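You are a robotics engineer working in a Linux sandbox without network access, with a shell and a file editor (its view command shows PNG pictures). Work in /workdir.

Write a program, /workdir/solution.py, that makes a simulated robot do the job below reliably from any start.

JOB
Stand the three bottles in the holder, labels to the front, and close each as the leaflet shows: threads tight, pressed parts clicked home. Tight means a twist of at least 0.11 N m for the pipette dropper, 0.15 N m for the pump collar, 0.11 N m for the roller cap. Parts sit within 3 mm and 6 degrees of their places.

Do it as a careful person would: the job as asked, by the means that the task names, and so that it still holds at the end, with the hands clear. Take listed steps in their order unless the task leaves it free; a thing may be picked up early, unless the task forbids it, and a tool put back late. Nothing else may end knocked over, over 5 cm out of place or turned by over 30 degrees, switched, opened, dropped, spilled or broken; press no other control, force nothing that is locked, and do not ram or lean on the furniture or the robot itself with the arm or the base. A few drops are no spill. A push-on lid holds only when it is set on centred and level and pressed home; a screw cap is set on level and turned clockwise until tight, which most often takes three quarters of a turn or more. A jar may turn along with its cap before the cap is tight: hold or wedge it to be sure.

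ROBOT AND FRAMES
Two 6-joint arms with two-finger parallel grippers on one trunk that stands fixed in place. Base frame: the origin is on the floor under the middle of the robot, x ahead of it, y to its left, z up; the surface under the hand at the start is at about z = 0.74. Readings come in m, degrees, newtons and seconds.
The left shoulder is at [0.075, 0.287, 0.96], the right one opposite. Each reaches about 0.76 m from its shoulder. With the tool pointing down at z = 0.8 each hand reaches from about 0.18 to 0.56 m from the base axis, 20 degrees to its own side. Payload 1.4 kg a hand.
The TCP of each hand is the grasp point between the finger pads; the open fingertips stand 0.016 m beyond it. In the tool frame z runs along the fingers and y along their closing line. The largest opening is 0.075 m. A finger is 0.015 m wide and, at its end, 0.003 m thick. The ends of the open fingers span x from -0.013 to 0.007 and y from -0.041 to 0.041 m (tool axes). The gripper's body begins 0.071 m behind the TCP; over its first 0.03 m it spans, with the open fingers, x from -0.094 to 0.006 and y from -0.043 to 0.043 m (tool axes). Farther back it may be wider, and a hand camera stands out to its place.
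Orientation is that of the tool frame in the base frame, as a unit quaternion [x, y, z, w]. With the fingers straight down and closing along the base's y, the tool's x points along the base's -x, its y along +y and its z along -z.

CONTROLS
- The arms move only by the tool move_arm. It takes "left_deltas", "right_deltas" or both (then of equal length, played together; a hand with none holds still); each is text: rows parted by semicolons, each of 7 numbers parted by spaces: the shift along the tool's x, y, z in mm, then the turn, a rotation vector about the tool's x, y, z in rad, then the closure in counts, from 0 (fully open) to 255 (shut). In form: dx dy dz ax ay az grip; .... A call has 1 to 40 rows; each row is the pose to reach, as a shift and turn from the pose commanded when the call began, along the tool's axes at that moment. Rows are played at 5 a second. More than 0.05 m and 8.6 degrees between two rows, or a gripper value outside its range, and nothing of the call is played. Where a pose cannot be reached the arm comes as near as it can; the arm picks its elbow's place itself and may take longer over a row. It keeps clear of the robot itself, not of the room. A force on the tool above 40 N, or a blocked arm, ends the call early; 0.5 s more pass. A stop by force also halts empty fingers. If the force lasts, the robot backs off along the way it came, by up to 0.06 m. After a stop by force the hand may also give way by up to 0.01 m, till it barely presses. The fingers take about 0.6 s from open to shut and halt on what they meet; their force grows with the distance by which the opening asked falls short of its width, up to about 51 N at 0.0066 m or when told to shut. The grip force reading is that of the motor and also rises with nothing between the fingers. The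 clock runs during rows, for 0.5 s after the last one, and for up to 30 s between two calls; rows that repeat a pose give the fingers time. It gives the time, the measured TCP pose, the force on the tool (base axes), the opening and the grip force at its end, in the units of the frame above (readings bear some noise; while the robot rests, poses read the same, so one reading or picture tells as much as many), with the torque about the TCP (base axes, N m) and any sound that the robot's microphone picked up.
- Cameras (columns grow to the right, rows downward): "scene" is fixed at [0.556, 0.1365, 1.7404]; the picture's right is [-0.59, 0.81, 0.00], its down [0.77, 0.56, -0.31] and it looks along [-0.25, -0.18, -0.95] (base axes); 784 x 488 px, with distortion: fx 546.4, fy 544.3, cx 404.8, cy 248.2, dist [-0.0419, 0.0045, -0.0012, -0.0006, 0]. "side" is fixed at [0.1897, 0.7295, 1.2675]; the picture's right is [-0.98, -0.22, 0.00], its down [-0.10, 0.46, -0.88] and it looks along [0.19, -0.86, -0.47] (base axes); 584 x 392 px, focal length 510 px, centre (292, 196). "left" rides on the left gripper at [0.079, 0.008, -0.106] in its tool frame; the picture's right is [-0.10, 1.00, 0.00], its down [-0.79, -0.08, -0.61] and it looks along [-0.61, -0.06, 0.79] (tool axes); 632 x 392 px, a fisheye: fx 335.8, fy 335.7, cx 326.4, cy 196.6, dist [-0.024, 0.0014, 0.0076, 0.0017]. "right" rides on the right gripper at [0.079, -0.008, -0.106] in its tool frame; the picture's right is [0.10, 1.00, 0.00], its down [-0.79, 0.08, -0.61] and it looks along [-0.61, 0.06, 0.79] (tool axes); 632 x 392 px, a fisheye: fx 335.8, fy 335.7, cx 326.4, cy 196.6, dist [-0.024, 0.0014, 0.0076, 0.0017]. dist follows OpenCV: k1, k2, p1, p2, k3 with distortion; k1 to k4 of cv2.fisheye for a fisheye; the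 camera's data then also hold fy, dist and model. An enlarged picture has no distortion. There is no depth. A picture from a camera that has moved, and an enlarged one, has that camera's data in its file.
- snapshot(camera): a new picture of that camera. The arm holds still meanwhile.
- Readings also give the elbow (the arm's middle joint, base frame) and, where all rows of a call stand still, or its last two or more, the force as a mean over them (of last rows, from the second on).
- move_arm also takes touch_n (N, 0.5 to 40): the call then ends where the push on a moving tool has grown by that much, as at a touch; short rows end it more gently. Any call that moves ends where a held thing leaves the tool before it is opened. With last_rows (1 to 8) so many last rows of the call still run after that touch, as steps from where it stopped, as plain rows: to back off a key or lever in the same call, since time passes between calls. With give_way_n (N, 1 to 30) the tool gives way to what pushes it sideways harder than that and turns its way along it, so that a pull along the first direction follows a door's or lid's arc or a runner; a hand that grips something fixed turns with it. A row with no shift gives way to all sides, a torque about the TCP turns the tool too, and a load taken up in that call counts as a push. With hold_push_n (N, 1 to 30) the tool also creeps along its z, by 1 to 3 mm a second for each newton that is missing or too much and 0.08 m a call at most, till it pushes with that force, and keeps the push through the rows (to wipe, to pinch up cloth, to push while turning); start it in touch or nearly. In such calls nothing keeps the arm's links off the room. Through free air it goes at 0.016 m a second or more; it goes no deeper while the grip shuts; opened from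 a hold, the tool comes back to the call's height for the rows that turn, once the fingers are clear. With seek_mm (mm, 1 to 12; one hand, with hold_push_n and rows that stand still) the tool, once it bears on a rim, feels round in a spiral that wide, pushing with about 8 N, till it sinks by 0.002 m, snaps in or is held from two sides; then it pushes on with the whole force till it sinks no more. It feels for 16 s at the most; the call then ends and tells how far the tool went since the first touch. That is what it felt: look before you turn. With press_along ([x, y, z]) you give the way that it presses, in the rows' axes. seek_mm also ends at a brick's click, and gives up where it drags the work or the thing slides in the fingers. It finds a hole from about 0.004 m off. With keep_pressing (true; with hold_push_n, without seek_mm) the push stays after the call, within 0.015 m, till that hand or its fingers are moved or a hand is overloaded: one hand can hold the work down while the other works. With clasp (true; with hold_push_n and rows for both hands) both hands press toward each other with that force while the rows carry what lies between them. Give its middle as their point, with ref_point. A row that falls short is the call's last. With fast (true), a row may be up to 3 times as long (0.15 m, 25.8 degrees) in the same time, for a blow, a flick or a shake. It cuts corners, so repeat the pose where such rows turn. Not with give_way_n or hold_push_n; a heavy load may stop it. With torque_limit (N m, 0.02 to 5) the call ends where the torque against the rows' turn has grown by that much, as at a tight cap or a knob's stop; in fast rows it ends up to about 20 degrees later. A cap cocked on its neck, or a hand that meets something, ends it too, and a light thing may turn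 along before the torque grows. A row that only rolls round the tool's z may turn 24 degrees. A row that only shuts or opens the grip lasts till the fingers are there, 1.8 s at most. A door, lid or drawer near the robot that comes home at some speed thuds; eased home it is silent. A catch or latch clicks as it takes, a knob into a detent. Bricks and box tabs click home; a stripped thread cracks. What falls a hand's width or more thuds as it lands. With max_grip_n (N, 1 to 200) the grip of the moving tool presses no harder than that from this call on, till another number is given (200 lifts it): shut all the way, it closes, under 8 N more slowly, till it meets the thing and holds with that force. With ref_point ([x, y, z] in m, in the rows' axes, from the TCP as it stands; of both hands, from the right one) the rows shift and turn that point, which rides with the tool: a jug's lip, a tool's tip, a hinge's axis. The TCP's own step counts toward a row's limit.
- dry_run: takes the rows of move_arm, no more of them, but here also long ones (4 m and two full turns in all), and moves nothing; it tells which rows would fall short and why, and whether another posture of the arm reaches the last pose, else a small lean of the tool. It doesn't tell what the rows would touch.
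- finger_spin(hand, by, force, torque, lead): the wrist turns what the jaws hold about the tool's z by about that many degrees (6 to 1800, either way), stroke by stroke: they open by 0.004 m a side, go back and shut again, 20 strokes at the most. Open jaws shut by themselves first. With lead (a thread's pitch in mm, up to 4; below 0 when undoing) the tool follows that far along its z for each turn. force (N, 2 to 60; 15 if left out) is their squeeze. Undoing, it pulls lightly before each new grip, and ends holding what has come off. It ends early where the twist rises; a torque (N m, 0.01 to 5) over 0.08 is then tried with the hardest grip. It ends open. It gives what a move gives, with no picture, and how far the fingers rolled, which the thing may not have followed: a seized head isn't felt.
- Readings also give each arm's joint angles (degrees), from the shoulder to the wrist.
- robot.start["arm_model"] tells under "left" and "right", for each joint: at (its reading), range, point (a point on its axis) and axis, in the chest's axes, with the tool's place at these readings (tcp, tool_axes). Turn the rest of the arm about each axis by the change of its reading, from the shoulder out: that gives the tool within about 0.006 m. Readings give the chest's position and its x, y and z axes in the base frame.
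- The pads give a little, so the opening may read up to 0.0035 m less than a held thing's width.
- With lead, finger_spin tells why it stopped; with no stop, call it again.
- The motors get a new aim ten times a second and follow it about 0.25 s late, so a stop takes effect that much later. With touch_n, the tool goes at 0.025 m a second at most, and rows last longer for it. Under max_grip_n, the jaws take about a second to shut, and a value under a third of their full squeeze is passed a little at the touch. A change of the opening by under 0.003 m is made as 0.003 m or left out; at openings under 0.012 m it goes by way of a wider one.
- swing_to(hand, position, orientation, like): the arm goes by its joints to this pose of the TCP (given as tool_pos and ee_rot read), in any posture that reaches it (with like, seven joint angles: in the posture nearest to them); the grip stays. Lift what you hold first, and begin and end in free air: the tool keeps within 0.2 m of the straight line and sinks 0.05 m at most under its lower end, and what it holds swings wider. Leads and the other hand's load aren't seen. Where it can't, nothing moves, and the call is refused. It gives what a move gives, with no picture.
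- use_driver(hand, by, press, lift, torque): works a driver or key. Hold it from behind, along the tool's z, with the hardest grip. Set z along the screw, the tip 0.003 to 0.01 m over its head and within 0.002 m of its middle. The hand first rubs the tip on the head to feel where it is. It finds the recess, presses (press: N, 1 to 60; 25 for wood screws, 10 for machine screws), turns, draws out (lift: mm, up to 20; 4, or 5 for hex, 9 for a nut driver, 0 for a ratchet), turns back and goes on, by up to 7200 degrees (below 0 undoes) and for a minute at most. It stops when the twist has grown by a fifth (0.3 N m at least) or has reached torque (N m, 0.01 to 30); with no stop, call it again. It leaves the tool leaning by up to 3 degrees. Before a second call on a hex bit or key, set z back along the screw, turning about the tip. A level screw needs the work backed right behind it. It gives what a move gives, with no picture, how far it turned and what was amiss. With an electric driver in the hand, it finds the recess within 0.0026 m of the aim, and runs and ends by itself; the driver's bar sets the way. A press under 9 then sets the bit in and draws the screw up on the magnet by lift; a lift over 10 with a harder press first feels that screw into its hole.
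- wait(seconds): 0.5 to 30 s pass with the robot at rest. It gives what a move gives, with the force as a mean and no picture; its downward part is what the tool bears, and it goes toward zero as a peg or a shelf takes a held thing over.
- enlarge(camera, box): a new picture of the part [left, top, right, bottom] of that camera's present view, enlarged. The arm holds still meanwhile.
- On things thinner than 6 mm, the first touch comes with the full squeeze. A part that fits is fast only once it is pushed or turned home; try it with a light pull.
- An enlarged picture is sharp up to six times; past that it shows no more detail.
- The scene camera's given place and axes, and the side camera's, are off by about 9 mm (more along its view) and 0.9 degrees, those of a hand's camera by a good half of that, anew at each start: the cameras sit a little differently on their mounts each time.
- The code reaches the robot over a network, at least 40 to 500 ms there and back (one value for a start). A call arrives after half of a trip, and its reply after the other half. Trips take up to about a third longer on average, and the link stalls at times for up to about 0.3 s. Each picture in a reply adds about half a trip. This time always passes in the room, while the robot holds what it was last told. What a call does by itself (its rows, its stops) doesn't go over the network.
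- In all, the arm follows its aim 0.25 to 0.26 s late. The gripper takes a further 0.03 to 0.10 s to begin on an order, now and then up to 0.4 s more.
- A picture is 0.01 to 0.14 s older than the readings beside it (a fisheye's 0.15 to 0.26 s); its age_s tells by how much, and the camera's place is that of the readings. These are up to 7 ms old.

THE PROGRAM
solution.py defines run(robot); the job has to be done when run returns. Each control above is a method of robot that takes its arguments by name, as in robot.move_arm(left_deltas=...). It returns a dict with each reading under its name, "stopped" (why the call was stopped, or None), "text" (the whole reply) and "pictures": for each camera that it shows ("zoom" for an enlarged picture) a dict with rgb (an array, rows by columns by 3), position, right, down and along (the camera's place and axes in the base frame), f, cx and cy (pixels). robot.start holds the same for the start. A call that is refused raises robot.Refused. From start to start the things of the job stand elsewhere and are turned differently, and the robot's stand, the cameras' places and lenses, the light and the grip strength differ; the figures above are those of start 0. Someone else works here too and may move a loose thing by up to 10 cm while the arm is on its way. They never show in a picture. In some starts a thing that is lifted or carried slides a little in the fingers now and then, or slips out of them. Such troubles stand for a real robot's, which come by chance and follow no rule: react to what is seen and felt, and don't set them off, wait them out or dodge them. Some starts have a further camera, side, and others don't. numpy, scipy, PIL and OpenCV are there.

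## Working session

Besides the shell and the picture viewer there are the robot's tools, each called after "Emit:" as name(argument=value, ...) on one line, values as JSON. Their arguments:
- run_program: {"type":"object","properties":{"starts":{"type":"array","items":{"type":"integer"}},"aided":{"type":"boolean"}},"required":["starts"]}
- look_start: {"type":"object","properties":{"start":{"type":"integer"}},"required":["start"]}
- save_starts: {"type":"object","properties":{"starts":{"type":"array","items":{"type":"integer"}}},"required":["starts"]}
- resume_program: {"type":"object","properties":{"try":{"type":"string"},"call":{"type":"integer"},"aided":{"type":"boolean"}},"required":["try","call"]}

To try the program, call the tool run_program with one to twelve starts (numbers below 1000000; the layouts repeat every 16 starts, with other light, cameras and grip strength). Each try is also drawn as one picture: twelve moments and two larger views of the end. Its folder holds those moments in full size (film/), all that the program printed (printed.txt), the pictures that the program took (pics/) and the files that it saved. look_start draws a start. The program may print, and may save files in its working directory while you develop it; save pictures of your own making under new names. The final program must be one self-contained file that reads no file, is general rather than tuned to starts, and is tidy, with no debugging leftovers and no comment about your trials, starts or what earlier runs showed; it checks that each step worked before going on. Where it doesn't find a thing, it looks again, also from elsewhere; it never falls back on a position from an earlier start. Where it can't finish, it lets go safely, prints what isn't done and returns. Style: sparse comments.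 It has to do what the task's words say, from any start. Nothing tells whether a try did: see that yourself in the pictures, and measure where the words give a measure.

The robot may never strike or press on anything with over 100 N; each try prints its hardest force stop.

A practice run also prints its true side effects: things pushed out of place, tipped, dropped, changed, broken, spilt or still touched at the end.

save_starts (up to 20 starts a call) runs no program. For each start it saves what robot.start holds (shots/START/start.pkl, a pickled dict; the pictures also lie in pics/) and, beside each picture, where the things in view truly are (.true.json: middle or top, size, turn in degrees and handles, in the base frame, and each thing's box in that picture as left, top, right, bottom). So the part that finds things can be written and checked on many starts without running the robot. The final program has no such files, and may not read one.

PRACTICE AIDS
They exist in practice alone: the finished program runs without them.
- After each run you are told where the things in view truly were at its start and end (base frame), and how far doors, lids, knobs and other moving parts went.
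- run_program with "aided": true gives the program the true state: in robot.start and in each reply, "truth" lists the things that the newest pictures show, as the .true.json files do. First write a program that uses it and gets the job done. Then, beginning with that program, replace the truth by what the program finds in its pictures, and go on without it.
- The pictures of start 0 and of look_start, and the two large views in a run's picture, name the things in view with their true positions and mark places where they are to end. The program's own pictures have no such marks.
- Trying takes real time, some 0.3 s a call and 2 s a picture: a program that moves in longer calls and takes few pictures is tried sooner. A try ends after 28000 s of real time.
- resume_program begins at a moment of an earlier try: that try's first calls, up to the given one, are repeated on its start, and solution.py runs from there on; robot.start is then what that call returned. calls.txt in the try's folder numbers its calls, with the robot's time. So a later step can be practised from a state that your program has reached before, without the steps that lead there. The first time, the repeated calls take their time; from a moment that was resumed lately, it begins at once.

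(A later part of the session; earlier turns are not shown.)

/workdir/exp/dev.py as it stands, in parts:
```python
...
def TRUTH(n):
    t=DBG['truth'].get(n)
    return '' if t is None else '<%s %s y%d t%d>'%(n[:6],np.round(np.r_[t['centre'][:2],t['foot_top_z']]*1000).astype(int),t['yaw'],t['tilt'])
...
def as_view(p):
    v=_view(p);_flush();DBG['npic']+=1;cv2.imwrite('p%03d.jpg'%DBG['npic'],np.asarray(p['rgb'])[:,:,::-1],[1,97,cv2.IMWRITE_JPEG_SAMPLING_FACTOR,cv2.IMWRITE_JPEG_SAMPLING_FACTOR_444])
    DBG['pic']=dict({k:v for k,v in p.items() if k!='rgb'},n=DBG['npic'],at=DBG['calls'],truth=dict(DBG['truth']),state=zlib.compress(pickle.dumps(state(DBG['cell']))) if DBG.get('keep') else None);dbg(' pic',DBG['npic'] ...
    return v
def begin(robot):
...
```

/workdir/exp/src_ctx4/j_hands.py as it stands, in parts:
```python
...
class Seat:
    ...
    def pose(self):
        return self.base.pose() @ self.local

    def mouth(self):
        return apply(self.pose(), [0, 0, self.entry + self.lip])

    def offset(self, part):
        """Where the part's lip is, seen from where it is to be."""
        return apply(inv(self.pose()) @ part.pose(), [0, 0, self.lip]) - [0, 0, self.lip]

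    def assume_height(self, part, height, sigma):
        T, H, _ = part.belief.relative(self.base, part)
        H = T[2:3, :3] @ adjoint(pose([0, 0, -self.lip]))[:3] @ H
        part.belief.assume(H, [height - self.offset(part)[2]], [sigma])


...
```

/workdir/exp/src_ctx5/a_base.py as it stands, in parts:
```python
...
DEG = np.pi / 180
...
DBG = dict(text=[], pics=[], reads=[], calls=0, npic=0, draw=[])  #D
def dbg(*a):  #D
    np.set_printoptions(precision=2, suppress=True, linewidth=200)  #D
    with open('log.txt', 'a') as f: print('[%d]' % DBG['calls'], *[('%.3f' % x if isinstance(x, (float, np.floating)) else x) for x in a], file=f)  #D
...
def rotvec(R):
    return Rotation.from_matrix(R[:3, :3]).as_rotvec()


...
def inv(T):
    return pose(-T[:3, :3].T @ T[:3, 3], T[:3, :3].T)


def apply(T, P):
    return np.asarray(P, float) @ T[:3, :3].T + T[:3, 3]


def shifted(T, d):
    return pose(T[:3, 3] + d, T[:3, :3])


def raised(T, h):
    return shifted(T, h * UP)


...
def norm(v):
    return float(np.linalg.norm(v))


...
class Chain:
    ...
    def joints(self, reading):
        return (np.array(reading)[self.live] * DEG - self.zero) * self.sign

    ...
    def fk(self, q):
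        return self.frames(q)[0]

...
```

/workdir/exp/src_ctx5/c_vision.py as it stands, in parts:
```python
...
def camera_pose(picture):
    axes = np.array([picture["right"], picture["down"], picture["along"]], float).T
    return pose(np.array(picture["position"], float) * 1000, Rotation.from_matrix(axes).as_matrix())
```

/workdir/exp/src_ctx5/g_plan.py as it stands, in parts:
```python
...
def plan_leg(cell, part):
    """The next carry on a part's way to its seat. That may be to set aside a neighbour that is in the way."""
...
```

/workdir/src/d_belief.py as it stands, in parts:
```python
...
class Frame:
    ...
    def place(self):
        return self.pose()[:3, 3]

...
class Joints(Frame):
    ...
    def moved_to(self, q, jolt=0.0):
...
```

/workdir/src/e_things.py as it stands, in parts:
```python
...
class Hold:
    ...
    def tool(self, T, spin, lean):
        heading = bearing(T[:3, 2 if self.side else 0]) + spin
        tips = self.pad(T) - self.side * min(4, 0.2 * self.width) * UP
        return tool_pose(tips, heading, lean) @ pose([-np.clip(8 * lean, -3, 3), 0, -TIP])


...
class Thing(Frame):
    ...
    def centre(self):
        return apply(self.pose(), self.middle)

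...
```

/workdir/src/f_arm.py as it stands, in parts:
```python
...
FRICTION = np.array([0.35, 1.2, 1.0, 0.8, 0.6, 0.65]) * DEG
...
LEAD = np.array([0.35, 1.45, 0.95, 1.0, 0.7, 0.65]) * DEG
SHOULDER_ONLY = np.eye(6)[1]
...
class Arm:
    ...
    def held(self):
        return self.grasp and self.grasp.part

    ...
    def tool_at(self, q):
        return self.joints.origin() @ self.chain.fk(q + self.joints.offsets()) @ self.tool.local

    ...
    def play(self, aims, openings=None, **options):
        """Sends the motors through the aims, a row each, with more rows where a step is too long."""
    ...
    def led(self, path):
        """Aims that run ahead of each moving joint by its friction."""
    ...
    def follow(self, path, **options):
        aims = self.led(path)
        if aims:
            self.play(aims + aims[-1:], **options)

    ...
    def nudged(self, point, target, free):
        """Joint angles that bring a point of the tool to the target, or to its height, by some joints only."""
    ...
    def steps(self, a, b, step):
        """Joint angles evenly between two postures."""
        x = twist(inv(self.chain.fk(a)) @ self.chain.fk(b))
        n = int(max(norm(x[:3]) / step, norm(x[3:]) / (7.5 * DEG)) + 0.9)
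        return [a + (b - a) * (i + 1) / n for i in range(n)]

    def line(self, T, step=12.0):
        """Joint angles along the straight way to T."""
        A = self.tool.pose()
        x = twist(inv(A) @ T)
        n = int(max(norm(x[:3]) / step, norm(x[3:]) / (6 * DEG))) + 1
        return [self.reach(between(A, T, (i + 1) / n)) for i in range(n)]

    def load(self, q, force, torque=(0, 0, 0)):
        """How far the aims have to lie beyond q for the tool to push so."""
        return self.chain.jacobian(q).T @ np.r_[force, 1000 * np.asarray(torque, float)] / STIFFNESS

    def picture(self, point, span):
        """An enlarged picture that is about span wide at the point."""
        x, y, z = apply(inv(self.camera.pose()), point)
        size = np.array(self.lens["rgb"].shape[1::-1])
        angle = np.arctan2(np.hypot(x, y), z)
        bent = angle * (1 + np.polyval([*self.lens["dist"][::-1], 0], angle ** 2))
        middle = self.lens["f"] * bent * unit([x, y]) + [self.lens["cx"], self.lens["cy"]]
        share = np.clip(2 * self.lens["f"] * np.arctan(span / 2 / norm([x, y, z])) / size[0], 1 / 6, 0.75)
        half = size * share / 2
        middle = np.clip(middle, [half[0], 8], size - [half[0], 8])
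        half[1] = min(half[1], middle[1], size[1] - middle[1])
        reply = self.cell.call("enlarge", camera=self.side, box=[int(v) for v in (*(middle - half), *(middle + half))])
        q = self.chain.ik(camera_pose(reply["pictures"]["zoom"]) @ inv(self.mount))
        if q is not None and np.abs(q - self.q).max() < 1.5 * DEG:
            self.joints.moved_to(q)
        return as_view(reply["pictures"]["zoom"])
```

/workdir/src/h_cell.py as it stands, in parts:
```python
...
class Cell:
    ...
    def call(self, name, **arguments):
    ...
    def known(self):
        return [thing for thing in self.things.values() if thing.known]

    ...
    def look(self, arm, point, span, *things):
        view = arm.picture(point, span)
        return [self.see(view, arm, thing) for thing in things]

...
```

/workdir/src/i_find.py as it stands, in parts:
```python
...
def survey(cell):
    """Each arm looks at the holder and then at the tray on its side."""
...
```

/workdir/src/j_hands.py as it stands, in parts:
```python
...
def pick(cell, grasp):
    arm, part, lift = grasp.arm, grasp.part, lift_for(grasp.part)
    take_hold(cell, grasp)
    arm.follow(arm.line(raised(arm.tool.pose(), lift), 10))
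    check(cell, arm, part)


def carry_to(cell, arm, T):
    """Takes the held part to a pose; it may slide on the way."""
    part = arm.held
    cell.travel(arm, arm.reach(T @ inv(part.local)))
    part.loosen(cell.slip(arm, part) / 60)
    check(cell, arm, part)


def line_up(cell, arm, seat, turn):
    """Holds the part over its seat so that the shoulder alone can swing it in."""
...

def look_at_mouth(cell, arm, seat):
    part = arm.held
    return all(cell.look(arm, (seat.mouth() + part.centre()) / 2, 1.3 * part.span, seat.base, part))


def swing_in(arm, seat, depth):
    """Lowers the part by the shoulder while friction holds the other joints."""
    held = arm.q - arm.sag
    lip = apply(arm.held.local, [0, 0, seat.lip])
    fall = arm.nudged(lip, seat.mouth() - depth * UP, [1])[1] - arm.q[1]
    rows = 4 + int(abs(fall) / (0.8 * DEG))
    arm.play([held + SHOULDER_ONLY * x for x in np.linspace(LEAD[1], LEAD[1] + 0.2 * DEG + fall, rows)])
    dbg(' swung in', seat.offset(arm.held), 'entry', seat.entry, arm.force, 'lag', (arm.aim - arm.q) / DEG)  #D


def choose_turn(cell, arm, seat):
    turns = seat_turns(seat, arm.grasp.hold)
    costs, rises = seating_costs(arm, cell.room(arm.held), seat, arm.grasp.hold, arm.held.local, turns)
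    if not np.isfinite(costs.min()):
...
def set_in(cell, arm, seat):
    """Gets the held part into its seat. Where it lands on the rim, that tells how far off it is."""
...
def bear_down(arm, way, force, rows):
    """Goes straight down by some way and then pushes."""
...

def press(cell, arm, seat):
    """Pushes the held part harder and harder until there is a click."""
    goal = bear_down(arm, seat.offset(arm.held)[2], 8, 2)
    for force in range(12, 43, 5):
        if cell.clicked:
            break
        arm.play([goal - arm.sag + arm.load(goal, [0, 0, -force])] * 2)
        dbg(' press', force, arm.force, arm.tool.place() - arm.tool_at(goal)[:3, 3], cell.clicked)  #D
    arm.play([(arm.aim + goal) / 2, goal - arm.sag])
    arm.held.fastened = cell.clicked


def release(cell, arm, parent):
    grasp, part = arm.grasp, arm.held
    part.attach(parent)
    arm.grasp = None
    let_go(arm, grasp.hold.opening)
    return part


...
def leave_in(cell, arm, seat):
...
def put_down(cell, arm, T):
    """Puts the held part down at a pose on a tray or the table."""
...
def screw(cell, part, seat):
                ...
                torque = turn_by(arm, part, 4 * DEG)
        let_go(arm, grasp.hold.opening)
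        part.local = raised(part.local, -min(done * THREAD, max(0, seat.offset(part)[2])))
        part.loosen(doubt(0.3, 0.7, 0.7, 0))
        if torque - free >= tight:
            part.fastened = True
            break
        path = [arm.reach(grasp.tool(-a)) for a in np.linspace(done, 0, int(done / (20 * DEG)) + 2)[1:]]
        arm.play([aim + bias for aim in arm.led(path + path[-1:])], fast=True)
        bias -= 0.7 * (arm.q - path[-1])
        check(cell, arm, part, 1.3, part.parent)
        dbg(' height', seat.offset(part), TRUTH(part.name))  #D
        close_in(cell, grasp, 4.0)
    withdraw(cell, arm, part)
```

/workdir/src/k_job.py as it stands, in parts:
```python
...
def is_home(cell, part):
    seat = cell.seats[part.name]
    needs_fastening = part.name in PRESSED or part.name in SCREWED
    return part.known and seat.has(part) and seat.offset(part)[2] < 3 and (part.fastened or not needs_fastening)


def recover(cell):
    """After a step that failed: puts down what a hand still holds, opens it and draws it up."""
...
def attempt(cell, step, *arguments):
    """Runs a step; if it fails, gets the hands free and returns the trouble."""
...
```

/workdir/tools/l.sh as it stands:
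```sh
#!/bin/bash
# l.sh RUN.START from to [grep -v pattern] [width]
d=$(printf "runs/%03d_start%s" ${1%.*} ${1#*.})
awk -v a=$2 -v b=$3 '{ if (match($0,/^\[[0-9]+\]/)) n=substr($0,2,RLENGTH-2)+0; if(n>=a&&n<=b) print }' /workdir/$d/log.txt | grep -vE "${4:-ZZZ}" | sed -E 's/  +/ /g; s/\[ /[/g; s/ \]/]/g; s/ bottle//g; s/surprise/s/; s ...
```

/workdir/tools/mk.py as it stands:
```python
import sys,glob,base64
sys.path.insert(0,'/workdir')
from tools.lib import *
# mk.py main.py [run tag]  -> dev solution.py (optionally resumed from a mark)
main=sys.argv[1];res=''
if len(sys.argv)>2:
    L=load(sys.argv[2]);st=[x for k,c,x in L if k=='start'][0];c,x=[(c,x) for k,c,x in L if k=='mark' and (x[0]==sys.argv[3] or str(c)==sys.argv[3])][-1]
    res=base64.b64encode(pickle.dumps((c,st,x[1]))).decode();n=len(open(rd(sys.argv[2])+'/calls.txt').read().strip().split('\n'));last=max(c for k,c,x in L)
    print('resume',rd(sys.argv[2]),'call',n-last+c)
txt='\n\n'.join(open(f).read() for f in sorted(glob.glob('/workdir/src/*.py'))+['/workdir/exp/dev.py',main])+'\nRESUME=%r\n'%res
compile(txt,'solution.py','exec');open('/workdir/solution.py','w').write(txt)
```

Emit:
run_program(starts=[47,35], aided=true)

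```text
start 47: the program ran to its end; ended at 145 s after 108 calls; force stops 0; side effects: none; picture: runs/024_start47/film.png
truly, at the start (base frame, m): capping holder middle [0.513, 0.033, 0.758], turned -66.0 degrees; dropper show bottle middle [0.577, 0.238, 0.781], turned -96.0 degrees; spray show bottle middle [0.515, 0.328, 0.781], turned -96.0 degrees; roller show bottle middle [0.59, 0.321, 0.781], turned -96.0 degrees; spray pump middle [0.538, -0.257, 0.789], turned -90.0 degrees; neck wiper middle [0.476, -0.166, 0.751], turned -71.0 degrees; pipette dropper middle [0.481, -0.142, 0.761], turned 31.0 degrees; pump collar middle [0.471, -0.271, 0.751], turned -90.0 degrees; spray button middle [0.398, -0.22, 0.751], turned -90.0 degrees; spray cover middle [0.448, 0.335, 0.767], turned -96.0 degrees; roller ball middle [0.471, -0.221, 0.755], turned -90.0 degrees; roller cap middle [0.462, 0.249, 0.759], turned -96.0 degrees; closure tray middle [0.466, -0.221, 0.774], turned -90.0 degrees
truly, at the end (base frame, m): capping holder middle [0.513, 0.033, 0.758], turned -66.0 degrees; dropper show bottle middle [0.577, 0.238, 0.781], turned -96.0 degrees; spray show bottle middle [0.515, 0.328, 0.781], turned -96.0 degrees; roller show bottle middle [0.59, 0.321, 0.781], turned -96.0 degrees; spray pump middle [0.538, -0.257, 0.789], turned -90.0 degrees; neck wiper middle [0.476, -0.166, 0.751], turned -71.0 degrees; pipette dropper middle [0.481, -0.142, 0.761], turned 31.0 degrees; pump collar middle [0.471, -0.271, 0.751], turned -90.0 degrees; spray button middle [0.398, -0.22, 0.751], turned -90.0 degrees; spray cover middle [0.448, 0.335, 0.767], turned -96.0 degrees; roller ball middle [0.471, -0.221, 0.755], turned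 -90.0 degrees; roller cap middle [0.462, 0.249, 0.759], turned -96.0 degrees; closure tray middle [0.466, -0.221, 0.774], turned -90.0 degrees; show bottle leaflet middle [0.868, -0.099, 0.873], turned -103.0 degrees; show bottle tray middle [0.516, 0.286, 0.745], turned -96.0 degrees

start 35: the program ran to its end; ended at 139 s after 108 calls; force stops 0; side effects: none; picture: runs/024_start35/film.png
truly, at the start (base frame, m): capping holder middle [0.493, -0.075, 0.758], turned -154.0 degrees; dropper show bottle middle [0.609, 0.079, 0.781], turned -88.0 degrees; spray show bottle middle [0.536, 0.16, 0.781], turned -88.0 degrees; roller show bottle middle [0.611, 0.163, 0.781], turned -88.0 degrees; spray pump middle [0.605, -0.407, 0.789], turned -88.0 degrees; neck wiper middle [0.535, -0.323, 0.75], turned -88.0 degrees; pipette dropper middle [0.605, -0.28, 0.754], turned 151.0 degrees; pump collar middle [0.538, -0.423, 0.751], turned -88.0 degrees; spray button middle [0.464, -0.375, 0.751], turned -88.0 degrees; spray cover middle [0.469, 0.158, 0.767], turned -88.0 degrees; roller ball middle [0.537, -0.373, 0.755], turned -88.0 degrees; roller cap middle [0.494, 0.075, 0.759], turned -88.0 degrees; closure tray middle [0.532, -0.373, 0.774], turned -88.0 degrees; show bottle tray middle [0.543, 0.119, 0.745], turned -88.0 degrees
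truly, at the end (base frame, m): capping holder middle [0.493, -0.075, 0.758], turned -154.0 degrees; dropper show bottle middle [0.609, 0.079, 0.781], turned -88.0 degrees; spray show bottle middle [0.536, 0.16, 0.781], turned -88.0 degrees; roller show bottle middle [0.611, 0.163, 0.781], turned -88.0 degrees; spray pump middle [0.605, -0.407, 0.789], turned -88.0 degrees; neck wiper middle [0.535, -0.323, 0.75], turned -88.0 degrees; pipette dropper middle [0.605, -0.28, 0.754], turned 151.0 degrees; pump collar middle [0.538, -0.423, 0.751], turned -88.0 degrees; spray button middle [0.464, -0.375, 0.751], turned -88.0 degrees; spray cover middle [0.469, 0.158, 0.767], turned -88.0 degrees; roller ball middle [0.537, -0.373, 0.755], turned -88.0 degrees; roller cap middle [0.494, 0.075, 0.759], turned -88.0 degrees; show bottle tray middle [0.543, 0.119, 0.745], turned -88.0 degrees; show bottle leaflet middle [0.854, -0.229, 0.873], turned -78.0 degrees
```

```bash
cd /workdir && for s in 47 35; do tools/l.sh 24.$s 0 1000 "=====" 260; done
```

```text
[5] settle True [0.21 0.23 0.22 0.19 0.1 -0.28]
[29] right aim [0.4 0.55 0.7 0.85 1. 1.15 1.3 1.45 1.6 1.75 1.9 2.05 0.4 0.25 0.1 -0.05 -0.2 -0.35 -0.5 -0.65 -0.8 -0.95 -1.1 -1.25]
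[29] j 3 [-0.02 -0.02 -0.02 -0.01 0.18 0.1 0.21 0.21 0.9 1.04 1.07 1.38 1.39 1.3 1.31 1.01 1.01 1.01 0.9 0.91 0.79 0.08 0.06 0.06]
[29] j 4 [0.1 0.1 0.1 0.28 0.49 0.51 0.65 0.65 1.28 1.21 1.32 1.49 1. 1.02 0.91 0.46 0.39 0.41 -0.1 -0.07 -0.12 -0.11 -0.59 -0.71]
[30] settle True [0.14 0.08 -0.2 -0.1 -0.22 -0.22]
[54] right aim [0.48 0.66 0.84 1.02 1.2 1.38 1.56 1.74 1.92 2.1 2.28 2.46 0.48 0.3 0.12 -0.06 -0.24 -0.42 -0.6 -0.78 -0.96 -1.14 -1.32 -1.5]
[54] j 0 [0.27 0.32 0.33 0.29 0.34 0.37 0.39 0.41 0.64 0.65 0.69 0.87 0.49 0.46 0.41 0.33 0.21 0.08 0.09 -0.02 -0.18 -0.18 -0.26 -0.38]
[54] j 1 [0.05 0.08 0.1 0.08 0.1 0.17 0.16 0.14 0.21 0.75 0.79 0.79 0.76 0.72 0.69 0.72 0.69 0.66 0.67 0.63 0.61 0.5 0.45 0.42]
[55] settle True [0.01 -0.06 0.01 -0.23 0.12 -0.2]
[58] settle True [-0.16 0.1 0.59 -0.46 0.09 0.01]
[82] left aim [0.4 0.55 0.7 0.85 1. 1.15 1.3 1.45 1.6 1.75 1.9 2.05 0.4 0.25 0.1 -0.05 -0.2 -0.35 -0.5 -0.65 -0.8 -0.95 -1.1 -1.25]
[82] j 3 [-0.01 0.03 -0. 0.13 0.13 0.11 0.11 0.11 1.16 1.13 1.09 1.34 1.32 1.24 0.63 0.66 0.65 0.64 0.63 0.01 0.04 0.04 -0.04 -0.02]
[82] j 4 [0.13 0.12 0.11 0.33 0.31 0.51 0.53 0.82 0.88 1.08 1.14 1.2 1. 1.03 0.78 0.78 0.21 0.21 0.11 -0. -0. -0. -0.83 -0.83]
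[83] settle True [-0.09 0.16 0.07 -0.06 -0.01 0.01]
[107] left aim [0.48 0.66 0.84 1.02 1.2 1.38 1.56 1.74 1.92 2.1 2.28 2.46 0.48 0.3 0.12 -0.06 -0.24 -0.42 -0.6 -0.78 -0.96 -1.14 -1.32 -1.5]
[107] j 0 [0.07 0.09 0.1 0.17 0.18 0.2 0.32 0.58 0.59 0.61 0.67 0.86 0.53 0.49 0.48 0.49 0.44 0.32 0.03 -0.01 -0.03 -0.11 -0.18 -0.34]
[107] j 1 [0.02 -0. 0.07 0.01 0.06 0.05 0.05 0.12 0.32 0.5 0.54 0.74 0.72 0.66 0.69 0.69 0.61 0.66 0.58 0.6 0.51 0.51 0.54 0.52]
[108] settle True [-0.12 0.26 -0.12 -0.04 0.06 0.01]
[5] settle True [-0.12 0.11 0.26 -0.24 0.2 0.09]
[29] right aim [0.4 0.55 0.7 0.85 1. 1.15 1.3 1.45 1.6 1.75 1.9 2.05 0.4 0.25 0.1 -0.05 -0.2 -0.35 -0.5 -0.65 -0.8 -0.95 -1.1 -1.25]
[29] j 3 [-0.06 -0.07 -0.07 0.24 0.25 0.24 0.31 0.34 0.28 0.34 0.76 0.99 0.95 0.95 0.92 0.92 0.75 0.79 0.78 0.74 0.22 0.2 0.16 -0.15]
[29] j 4 [0.09 0.09 0.07 0.23 0.21 0.71 0.68 0.7 1.08 1.07 1.68 1.6 1.22 1.22 0.89 0.92 0.31 0.31 0.33 0.19 0.14 -0.29 -0.23 -0.32]
[30] settle True [-0.18 0.39 0.63 0.02 -0.02 0.08]
[54] right aim [0.48 0.66 0.84 1.02 1.2 1.38 1.56 1.74 1.92 2.1 2.28 2.46 0.48 0.3 0.12 -0.06 -0.24 -0.42 -0.6 -0.78 -0.96 -1.14 -1.32 -1.5]
[54] j 0 [0.11 0.14 0.12 0.13 0.17 0.19 0.25 0.38 0.47 0.54 0.61 0.72 0.4 0.36 0.32 0.33 0.31 0.22 0.18 -0.04 -0.08 -0.12 -0.26 -0.38]
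[54] j 1 [0.07 0.09 0.1 0.1 0.12 0.13 0.1 0.18 0.22 0.86 0.88 0.88 0.81 0.81 0.81 0.78 0.77 0.76 0.74 0.71 0.69 0.38 0.36 0.27]
[55] settle True [-0.25 -0.24 -0.4 -0.4 0.11 0.08]
[58] settle True [-0.01 0.33 -0.6 0.04 0.01 0.17]
[82] left aim [0.4 0.55 0.7 0.85 1. 1.15 1.3 1.45 1.6 1.75 1.9 2.05 0.4 0.25 0.1 -0.05 -0.2 -0.35 -0.5 -0.65 -0.8 -0.95 -1.1 -1.25]
[82] j 3 [0.19 0.16 0.09 0.07 0.07 0.7 0.7 0.52 0.88 0.77 0.86 1.26 1.19 0.97 0.85 0.5 0.53 0.59 0.38 0.45 0.47 0.51 0.49 -0.34]
[82] j 4 [0.09 0.07 0.07 0.07 0.07 0.21 0.58 0.58 1.2 1.2 1.17 1.2 1. 1.02 1.01 0.37 0.37 0.39 0.39 0.41 -0.34 -0.41 -0.41 -0.62]
[83] settle True [-0.06 0.2 -0.17 0.24 -0.08 0.17]
[107] left aim [0.48 0.66 0.84 1.02 1.2 1.38 1.56 1.74 1.92 2.1 2.28 2.46 0.48 0.3 0.12 -0.06 -0.24 -0.42 -0.6 -0.78 -0.96 -1.14 -1.32 -1.5]
[107] j 0 [0.16 0.24 0.33 0.32 0.34 0.33 0.34 0.46 0.64 0.76 0.77 0.8 0.53 0.46 0.38 0.33 0.05 0.04 0.04 -0.01 -0.07 -0.16 -0.35 -0.52]
[107] j 1 [0.12 0.09 0.1 0.18 0.19 0.19 0.81 0.75 0.71 0.92 1.03 1.01 0.79 0.81 0.86 0.83 0.8 0.86 0.66 0.65 0.72 -0.08 -0.05 -0.03]
[108] settle True [-0.21 -0.2 0.44 -0.19 0.2 0.11]
```

```bash
cd /workdir && cp -r src exp/src_ctx6
python3 - <<'E'
import sys; sys.path.insert(0,'/workdir')
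from tools.ed import *
cut('src/f_arm.py','        reply = self.cell.call("enlarge"',None,'''        box = [int(v) for v in (*(middle - half), *(middle + half))]
        for _ in range(2):
            picture = self.cell.call("enlarge", camera=self.side, box=box)["pictures"]["zoom"]
            if norm((camera_pose(picture) - self.chain.fk(self.q) @ self.mount)[:3, 3]) < 2.2:
                break
            dbg('  STILL MOVING', (camera_pose(picture) - self.chain.fk(self.q) @ self.mount)[:3, 3])  #D
            self.cell.call("wait", seconds=0.5)
        return as_view(picture)
''')
cut('src/j_hands.py','def look_at_mouth','def swing_in','''def look_at_mouth(cell, arm, seat):
    part = arm.held
    below = [seat.base] + [thing for thing in cell.known() if thing.parent is seat.base and seat.base is not cell.holder]
    *bases, seen = cell.look(arm, (seat.mouth() + part.centre()) / 2, 1.3 * part.span, *below, part)
    return seen and any(bases)


def rub(arm, seat, push=3.0, size=4.5):
    """Rocks the wrist all ways while the part bears on the rim, so that it slides into the mouth."""
    lip = apply(arm.held.local, [0, 0, seat.lip])
    middle = arm.nudged(lip, np.r_[seat.mouth()[:2], apply(arm.tool.pose(), lip)[2]], [1, 3, 4])
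    middle += arm.load(middle, [0, 0, -push]) + SHOULDER_ONLY * LEAD[1] - arm.sag
    sizes = [*np.linspace(0.6, 1, 3), *np.linspace(1, 0.4, 12), 0]
    arm.play([middle + size * s * FRICTION * [0, 0, 0, np.cos(2.6 * i), np.sin(2.6 * i), 0] for i, s in enumerate(sizes)], fast=True)
    arm.joints.moved_to(arm.q, 0.4 * (np.arange(6) > 2))


''')
cut('src/j_hands.py','def press(','def release','''def press(cell, arm, seat):
    """Gives the held part short pushes, each firmer than the last, until there is a click."""
    goal = bear_down(arm, seat.offset(arm.held)[2], 8, 2)
    for force in (16, 22, 28, 33, 38, 42):
        if cell.clicked:
            break
        arm.play([goal - arm.sag + arm.load(goal, [0, 0, -f]) for f in (12, *[force] * 3, 12, 6)], fast=True)
        dbg(' press', force, arm.force, arm.tool.place() - arm.tool_at(goal)[:3, 3], cell.clicked)  #D
    arm.play([goal - arm.sag] * 2)
    arm.held.fastened = cell.clicked


''')
sub('src/j_hands.py',"arm.led(path + path[-1:])], fast=True)","arm.led(path + path[-1:] * 2)], fast=True)")
E
cat > exp/r1.py <<'E'
def run(robot):
    c=begin(robot);DBG['keep']=False
    rng=np.random.default_rng(int(abs(robot.start['left_tool_pos'][0])*1e4))
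    def foot(p): return DBG['truth'][p.name]['foot_top_z'][0]*1000
    def bring(n):
        for _ in range(4):
            if not c.things[n].home: attempt(c,advance,c.things[n])
    def trials(name):
        part=c.things[name];seat=c.seats[name];home=seat.local.copy();play=seat.play
        while True:
            grasp,spot=plan_leg(c,part);pick(c,grasp);arm=grasp.arm
            if spot is None: break
            put_down(c,arm,spot)
        carry_to(c,arm,seat.pose(seat.clear+22,choose_turn(c,arm,seat)[0]));c.look(arm,seat.mouth(),170,c.holder,seat.base)
        level=754+home[2,3]+seat.entry
        for k in range(7):
            r=rng.choice([1.5,2.5,3.5]);a=rng.uniform(0,6.3);P=rng.choice([2,4]);S=rng.choice([4,6])
            biased=shifted(home,[r*np.cos(a),r*np.sin(a),0])
            seat.local=biased;seat.play=1.3;turn,rise=choose_turn(c,arm,seat);c.clicked=False
            line_up(c,arm,seat,turn);swing_in(arm,seat,4);seat.local=home;look_at_mouth(c,arm,seat)
            o=[foot(part)-level];h=[seat.offset(part)[2]-seat.entry]
            if o[0]>-1.2: seat.assume_height(part,seat.entry-0.3,0.5)
            off=seat.offset(part)[:2];T0=arm.tool.pose()
            for aim in (biased,home,home):
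                if o[-1]>-3:
                    seat.local=aim;rub(arm,seat,P,S);seat.local=home;h.append(seat.offset(part)[2]-seat.entry);look_at_mouth(c,arm,seat);o.append(foot(part)-level)
                    dbg('  rubbed',seat.offset(part),rotvec(arm.tool.pose()@inv(T0))/DEG,TRUTH(name),TRUTH(seat.base.name))
            dbg('TRIAL',name,'lean %.0f'%(grasp.lean/DEG),'r',r,'P',P,'S',S,'off %.1f'%norm(off),'true',np.array(o),'read',np.array(h),c.clicked)
            if c.clicked: break
            arm.follow(arm.line(raised(arm.tool.pose(),seat.entry+12-seat.offset(part)[2]),6));look_at_mouth(c,arm,seat)
        seat.play=play
        if not c.clicked: set_in(c,arm,seat)
        press(c,arm,seat);leave_in(c,arm,seat);part.home=is_home(c,part)
    def safe(f):
        try: f()
        except Failed as e: dbg('TROUBLE',e);print(e);recover(c)
    steps(c,('survey',lambda:survey(c)),('blue',lambda:bring('blue bottle')),('ball',lambda:safe(lambda:trials('ball'))),('green',lambda:bring('green bottle')),('pump',lambda:bring('pump')),
       ('button',lambda:safe(lambda:trials('button'))),('brown',lambda:bring('brown bottle')),('wiper',lambda:safe(lambda:trials('wiper'))))
E
python3 tools/mk.py exp/r1.py
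```

```text
(no output)
```

Emit:
run_program(starts=[1,2,9,10,11,35], aided=true)

```text
start 1: the program ran to its end; ended at 991 s after 577 calls; force stops 0; side effects: none; picture: runs/025_start1/film.png
truly, at the start (base frame, m): capping holder middle [0.476, -0.091, 0.758], turned 113.0 degrees; dropper show bottle middle [0.489, 0.099, 0.781], turned -116.0 degrees; spray show bottle middle [0.463, 0.206, 0.781], turned -116.0 degrees; roller show bottle middle [0.53, 0.173, 0.781], turned -116.0 degrees; spray pump middle [0.492, -0.356, 0.789], turned -90.0 degrees; neck wiper middle [0.425, -0.27, 0.75], turned -90.0 degrees; pipette dropper middle [0.39, -0.47, 0.752], turned 108.0 degrees; pump collar middle [0.425, -0.37, 0.751], turned -90.0 degrees; spray button middle [0.352, -0.32, 0.751], turned -90.0 degrees; spray cover middle [0.403, 0.235, 0.767], turned -116.0 degrees; roller ball middle [0.425, -0.32, 0.755], turned -90.0 degrees; roller cap middle [0.386, 0.15, 0.759], turned -116.0 degrees; show bottle tray middle [0.449, 0.166, 0.745], turned -116.0 degrees; closure tray middle [0.42, -0.32, 0.774], turned -90.0 degrees
truly, at the end (base frame, m): capping holder middle [0.476, -0.091, 0.758], turned 113.0 degrees; dropper show bottle middle [0.497, -0.151, 0.791], turned 113.0 degrees; spray show bottle middle [0.472, -0.093, 0.791], turned 113.0 degrees; roller show bottle middle [0.448, -0.034, 0.791], turned 113.0 degrees; spray pump middle [0.472, -0.093, 0.81], turned -86.0 degrees; neck wiper middle [0.497, -0.151, 0.827], turned -48.0 degrees; pipette dropper middle [0.39, -0.47, 0.752], turned 108.0 degrees; pump collar middle [0.425, -0.37, 0.751], turned -90.0 degrees; spray button middle [0.472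, -0.093, 0.85], turned -57.0 degrees; spray cover middle [0.403, 0.235, 0.767], turned -116.0 degrees; roller ball middle [0.448, -0.034, 0.832], turned -37.0 degrees; roller cap middle [0.386, 0.15, 0.759], turned -116.0 degrees; closure tray middle [0.42, -0.32, 0.774], turned -90.0 degrees; show bottle leaflet middle [0.773, -0.031, 0.873], turned -92.0 degrees; show bottle tray middle [0.449, 0.166, 0.745], turned -116.0 degrees
the right arm was stopped: stopped in row 5 (right hand): the arm was blocked (hand on something outside); the commanded pose is now the measured one

start 2: the program ran to its end; ended at 944 s after 544 calls; force stops 0; side effects: none; picture: runs/025_start2/film.png
truly, at the start (base frame, m): capping holder middle [0.391, -0.19, 0.758], turned -172.0 degrees; dropper show bottle middle [0.533, 0.057, 0.781], turned -86.0 degrees; spray show bottle middle [0.457, 0.136, 0.781], turned -86.0 degrees; roller show bottle middle [0.532, 0.141, 0.781], turned -86.0 degrees; spray pump middle [0.483, -0.41, 0.789], turned -92.0 degrees; neck wiper middle [0.419, -0.322, 0.75], turned -92.0 degrees; pipette dropper middle [0.32, -0.43, 0.757], turned 35.0 degrees; pump collar middle [0.416, -0.422, 0.751], turned -92.0 degrees; spray button middle [0.344, -0.37, 0.751], turned -92.0 degrees; spray cover middle [0.391, 0.131, 0.767], turned -86.0 degrees; roller ball middle [0.417, -0.372, 0.755], turned -92.0 degrees; roller cap middle [0.418, 0.049, 0.759], turned -86.0 degrees; closure tray middle [0.412, -0.372, 0.774], turned -92.0 degrees; face cloth middle [0.596, 0.366, 0.758], its own corners [[0.694, 0.454, 0.756], [0.505, 0.455, 0.747], [0.496, 0.303, 0.747], [0.694, 0.276, 0.751]], 39% lying open; face cloth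 tray middle [0.595, 0.365, 0.76], turned -90.0 degrees; show bottle tray middle [0.465, 0.094, 0.745], turned -86.0 degrees
truly, at the end (base frame, m): capping holder middle [0.391, -0.19, 0.758], turned -172.0 degrees; dropper show bottle middle [0.455, -0.186, 0.791], turned -172.0 degrees; spray show bottle middle [0.391, -0.194, 0.791], turned -172.0 degrees; roller show bottle middle [0.328, -0.204, 0.791], turned -172.0 degrees; spray pump middle [0.39, -0.194, 0.81], turned -56.0 degrees; neck wiper middle [0.455, -0.186, 0.827], turned -24.0 degrees; pipette dropper middle [0.365, -0.446, 0.761], turned -16.0 degrees; pump collar middle [0.416, -0.422, 0.751], turned -92.0 degrees; spray button middle [0.39, -0.194, 0.85], turned -64.0 degrees; spray cover middle [0.391, 0.131, 0.767], turned -86.0 degrees; roller ball middle [0.328, -0.204, 0.831], turned -54.0 degrees; roller cap middle [0.418, 0.049, 0.759], turned -86.0 degrees; closure tray middle [0.412, -0.372, 0.774], turned -92.0 degrees; show bottle tray middle [0.465, 0.094, 0.745], turned -86.0 degrees; show bottle leaflet middle [0.809, -0.1, 0.873], turned -91.0 degrees

start 9: the program ran to its end; ended at 1134 s after 630 calls; force stops 0; side effects: none; picture: runs/025_start9/film.png
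truly, at the start (base frame, m): capping holder middle [0.469, -0.193, 0.758], turned 124.0 degrees; dropper show bottle middle [0.517, 0.06, 0.781], turned -88.0 degrees; spray show bottle middle [0.444, 0.142, 0.781], turned -88.0 degrees; roller show bottle middle [0.519, 0.144, 0.781], turned -88.0 degrees; spray pump middle [0.486, -0.453, 0.789], turned -93.0 degrees; neck wiper middle [0.423, -0.363, 0.75], turned -93.0 degrees; pipette dropper middle [0.358, -0.434, 0.756], turned -3.0 degrees; pump collar middle [0.418, -0.463, 0.751], turned -93.0 degrees; spray button middle [0.348, -0.409, 0.751], turned -93.0 degrees; spray cover middle [0.377, 0.139, 0.767], turned -88.0 degrees; roller ball middle [0.421, -0.413, 0.755], turned -93.0 degrees; roller cap middle [0.402, 0.056, 0.759], turned -88.0 degrees; closure tray middle [0.416, -0.413, 0.774], turned -93.0 degrees; face cloth middle [0.596, 0.316, 0.758], its own corners [[0.694, 0.404, 0.756], [0.505, 0.405, 0.747], [0.496, 0.253, 0.747], [0.694, 0.226, 0.751]], 39% lying open; face cloth tray middle [0.595, 0.315, 0.76], turned -90.0 degrees; show bottle leaflet middle [0.689, -0.291, 0.873], turned -90.0 degrees
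truly, at the end (base frame, m): capping holder middle [0.469, -0.193, 0.758], turned 124.0 degrees; dropper show bottle middle [0.501, -0.249, 0.791], turned 124.0 degrees; spray show bottle middle [0.466, -0.196, 0.791], turned 124.0 degrees; roller show bottle middle [0.43, -0.142, 0.791], turned 124.0 degrees; spray pump middle [0.466, -0.197, 0.81], turned -67.0 degrees; neck wiper middle [0.501, -0.249, 0.827], turned -57.0 degrees; pipette dropper middle [0.353, -0.371, 0.756], turned 136.0 degrees; pump collar middle [0.418, -0.463, 0.751], turned -93.0 degrees; spray button middle [0.358, -0.44, 0.751], turned -96.0 degrees; spray cover middle [0.377, 0.139, 0.767], turned -88.0 degrees; roller ball middle [0.43, -0.142, 0.831], turned -71.0 degrees; roller cap middle [0.402, 0.056, 0.759], turned -88.0 degrees; show bottle leaflet middle [0.689, -0.291, 0.873], turned -90.0 degrees; closure tray middle [0.416, -0.413, 0.774], turned -93.0 degrees; show bottle tray middle [0.45, 0.1, 0.745], turned -88.0 degrees
the button doesn't go in

start 10: the program ran to its end; ended at 1062 s after 625 calls; force stops 0; side effects: none; picture: runs/025_start10/film.png
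truly, at the start (base frame, m): capping holder middle [0.478, -0.116, 0.758], turned -64.0 degrees; dropper show bottle middle [0.557, 0.09, 0.781], turned -100.0 degrees; spray show bottle middle [0.503, 0.184, 0.781], turned -100.0 degrees; roller show bottle middle [0.577, 0.172, 0.781], turned -100.0 degrees; spray pump middle [0.545, -0.405, 0.789], turned -88.0 degrees; neck wiper middle [0.475, -0.322, 0.75], turned -88.0 degrees; pipette dropper middle [0.414, -0.499, 0.753], turned -96.0 degrees; pump collar middle [0.479, -0.422, 0.751], turned -88.0 degrees; spray button middle [0.404, -0.375, 0.751], turned -88.0 degrees; spray cover middle [0.437, 0.196, 0.767], turned -100.0 degrees; roller ball middle [0.477, -0.372, 0.755], turned -88.0 degrees; roller cap middle [0.444, 0.109, 0.759], turned -100.0 degrees; closure tray middle [0.472, -0.372, 0.774], turned -88.0 degrees; face cloth middle [0.646, 0.366, 0.758], its own corners [[0.744, 0.454, 0.756], [0.555, 0.455, 0.747], [0.546, 0.303, 0.747], [0.744, 0.276, 0.751]], 39% lying open
truly, at the end (base frame, m): capping holder middle [0.478, -0.116, 0.758], turned -64.0 degrees; dropper show bottle middle [0.454, -0.056, 0.791], turned -64.0 degrees; spray show bottle middle [0.482, -0.114, 0.791], turned -64.0 degrees; roller show bottle middle [0.509, -0.172, 0.791], turned -64.0 degrees; spray pump middle [0.481, -0.115, 0.81], turned -23.0 degrees; neck wiper middle [0.454, -0.056, 0.827], turned -1.0 degrees; pipette dropper middle [0.414, -0.499, 0.753], turned -96.0 degrees; pump collar middle [0.479, -0.422, 0.751], turned -87.0 degrees; spray button middle [0.418, -0.342, 0.751], turned -93.0 degrees; spray cover middle [0.437, 0.196, 0.767], turned -100.0 degrees; roller ball middle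 [0.509, -0.172, 0.831], turned -81.0 degrees; roller cap middle [0.444, 0.109, 0.759], turned -100.0 degrees; show bottle tray middle [0.501, 0.142, 0.745], turned -100.0 degrees; closure tray middle [0.472, -0.372, 0.774], turned -87.0 degrees; show bottle leaflet middle [0.837, -0.139, 0.873], turned -100.0 degrees
the button doesn't go in

start 11: the program ran to its end; ended at 1262 s after 763 calls; force stops 0; side effects: none; picture: runs/025_start11/film.png
truly, at the start (base frame, m): capping holder middle [0.586, -0.122, 0.758], turned -85.0 degrees; dropper show bottle middle [0.584, 0.105, 0.781], turned -88.0 degrees; spray show bottle middle [0.511, 0.187, 0.781], turned -88.0 degrees; roller show bottle middle [0.586, 0.189, 0.781], turned -88.0 degrees; spray pump middle [0.603, -0.382, 0.789], turned -81.0 degrees; neck wiper middle [0.523, -0.307, 0.75], turned -81.0 degrees; pipette dropper middle [0.461, -0.321, 0.757], turned 155.0 degrees; pump collar middle [0.539, -0.406, 0.751], turned -81.0 degrees; spray button middle [0.459, -0.368, 0.751], turned -81.0 degrees; spray cover middle [0.444, 0.184, 0.767], turned -88.0 degrees; roller ball middle [0.531, -0.357, 0.755], turned -81.0 degrees; roller cap middle [0.469, 0.101, 0.759], turned -88.0 degrees; closure tray middle [0.526, -0.357, 0.774], turned -81.0 degrees; show bottle tray middle [0.518, 0.145, 0.745], turned -88.0 degrees
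truly, at the end (base frame, m): capping holder middle [0.586, -0.122, 0.758], turned -85.0 degrees; dropper show bottle middle [0.584, -0.059, 0.791], turned -85.0 degrees; spray show bottle middle [0.59, -0.122, 0.791], turned -85.0 degrees; roller show bottle middle [0.596, -0.186, 0.791], turned -85.0 degrees; spray pump middle [0.589, -0.122, 0.81], turned -57.0 degrees; neck wiper middle [0.584, -0.059, 0.827], turned -52.0 degrees; pipette dropper middle [0.461, -0.321, 0.757], turned 92.0 degrees; pump collar middle [0.539, -0.406, 0.751], turned -81.0 degrees; spray button middle [0.589, -0.122, 0.85], turned -47.0 degrees; spray cover middle [0.444, 0.184, 0.767], turned -88.0 degrees; roller ball middle [0.596, -0.186, 0.832], turned -64.0 degrees; roller cap middle [0.469, 0.101, 0.759], turned -88.0 degrees; show bottle tray middle [0.518, 0.145, 0.745], turned -88.0 degrees; closure tray middle [0.526, -0.357, 0.774], turned -81.0 degrees; show bottle leaflet middle [0.927, -0.137, 0.873], turned -109.0 degrees
the right arm was stopped: stopped in row 5 (right hand): the arm was blocked (hand on something outside); the commanded pose is now the measured one
the right arm was stopped: stopped in row 5 (right hand): the arm was blocked; the commanded pose is now the measured one

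start 35: the program ran to its end; ended at 635 s after 372 calls; force stops 0; side effects: none; picture: runs/025_start35/film.png
truly, at the start (base frame, m): capping holder middle [0.493, -0.075, 0.758], turned -154.0 degrees; dropper show bottle middle [0.609, 0.079, 0.781], turned -88.0 degrees; spray show bottle middle [0.536, 0.16, 0.781], turned -88.0 degrees; roller show bottle middle [0.611, 0.163, 0.781], turned -88.0 degrees; spray pump middle [0.605, -0.407, 0.789], turned -88.0 degrees; neck wiper middle [0.535, -0.323, 0.75], turned -88.0 degrees; pipette dropper middle [0.605, -0.28, 0.754], turned 151.0 degrees; pump collar middle [0.538, -0.423, 0.751], turned -88.0 degrees; spray button middle [0.464, -0.375, 0.751], turned -88.0 degrees; spray cover middle [0.469, 0.158, 0.767], turned -88.0 degrees; roller ball middle [0.537, -0.373, 0.755], turned -88.0 degrees; roller cap middle [0.494, 0.075, 0.759], turned -88.0 degrees; closure tray middle [0.532, -0.373, 0.774], turned -88.0 degrees; show bottle tray middle [0.543, 0.119, 0.745], turned -88.0 degrees
truly, at the end (base frame, m): capping holder middle [0.493, -0.075, 0.758], turned -154.0 degrees; dropper show bottle middle [0.552, -0.05, 0.791], turned -154.0 degrees; spray show bottle middle [0.495, -0.078, 0.791], turned -154.0 degrees; roller show bottle middle [0.437, -0.107, 0.791], turned -154.0 degrees; spray pump middle [0.495, -0.078, 0.81], turned -66.0 degrees; neck wiper middle [0.484, -0.343, 0.75], turned -93.0 degrees; pipette dropper middle [0.605, -0.28, 0.754], turned 148.0 degrees; pump collar middle [0.538, -0.423, 0.751], turned -88.0 degrees; spray button middle [0.495, -0.078, 0.85], turned -51.0 degrees; spray cover middle [0.469, 0.158, 0.767], turned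 -88.0 degrees; roller ball middle [0.437, -0.107, 0.831], turned -74.0 degrees; roller cap middle [0.494, 0.075, 0.759], turned -88.0 degrees; closure tray middle [0.532, -0.373, 0.774], turned -88.0 degrees; show bottle leaflet middle [0.854, -0.229, 0.873], turned -78.0 degrees
the wiper can't go to its seat the way it is held
```

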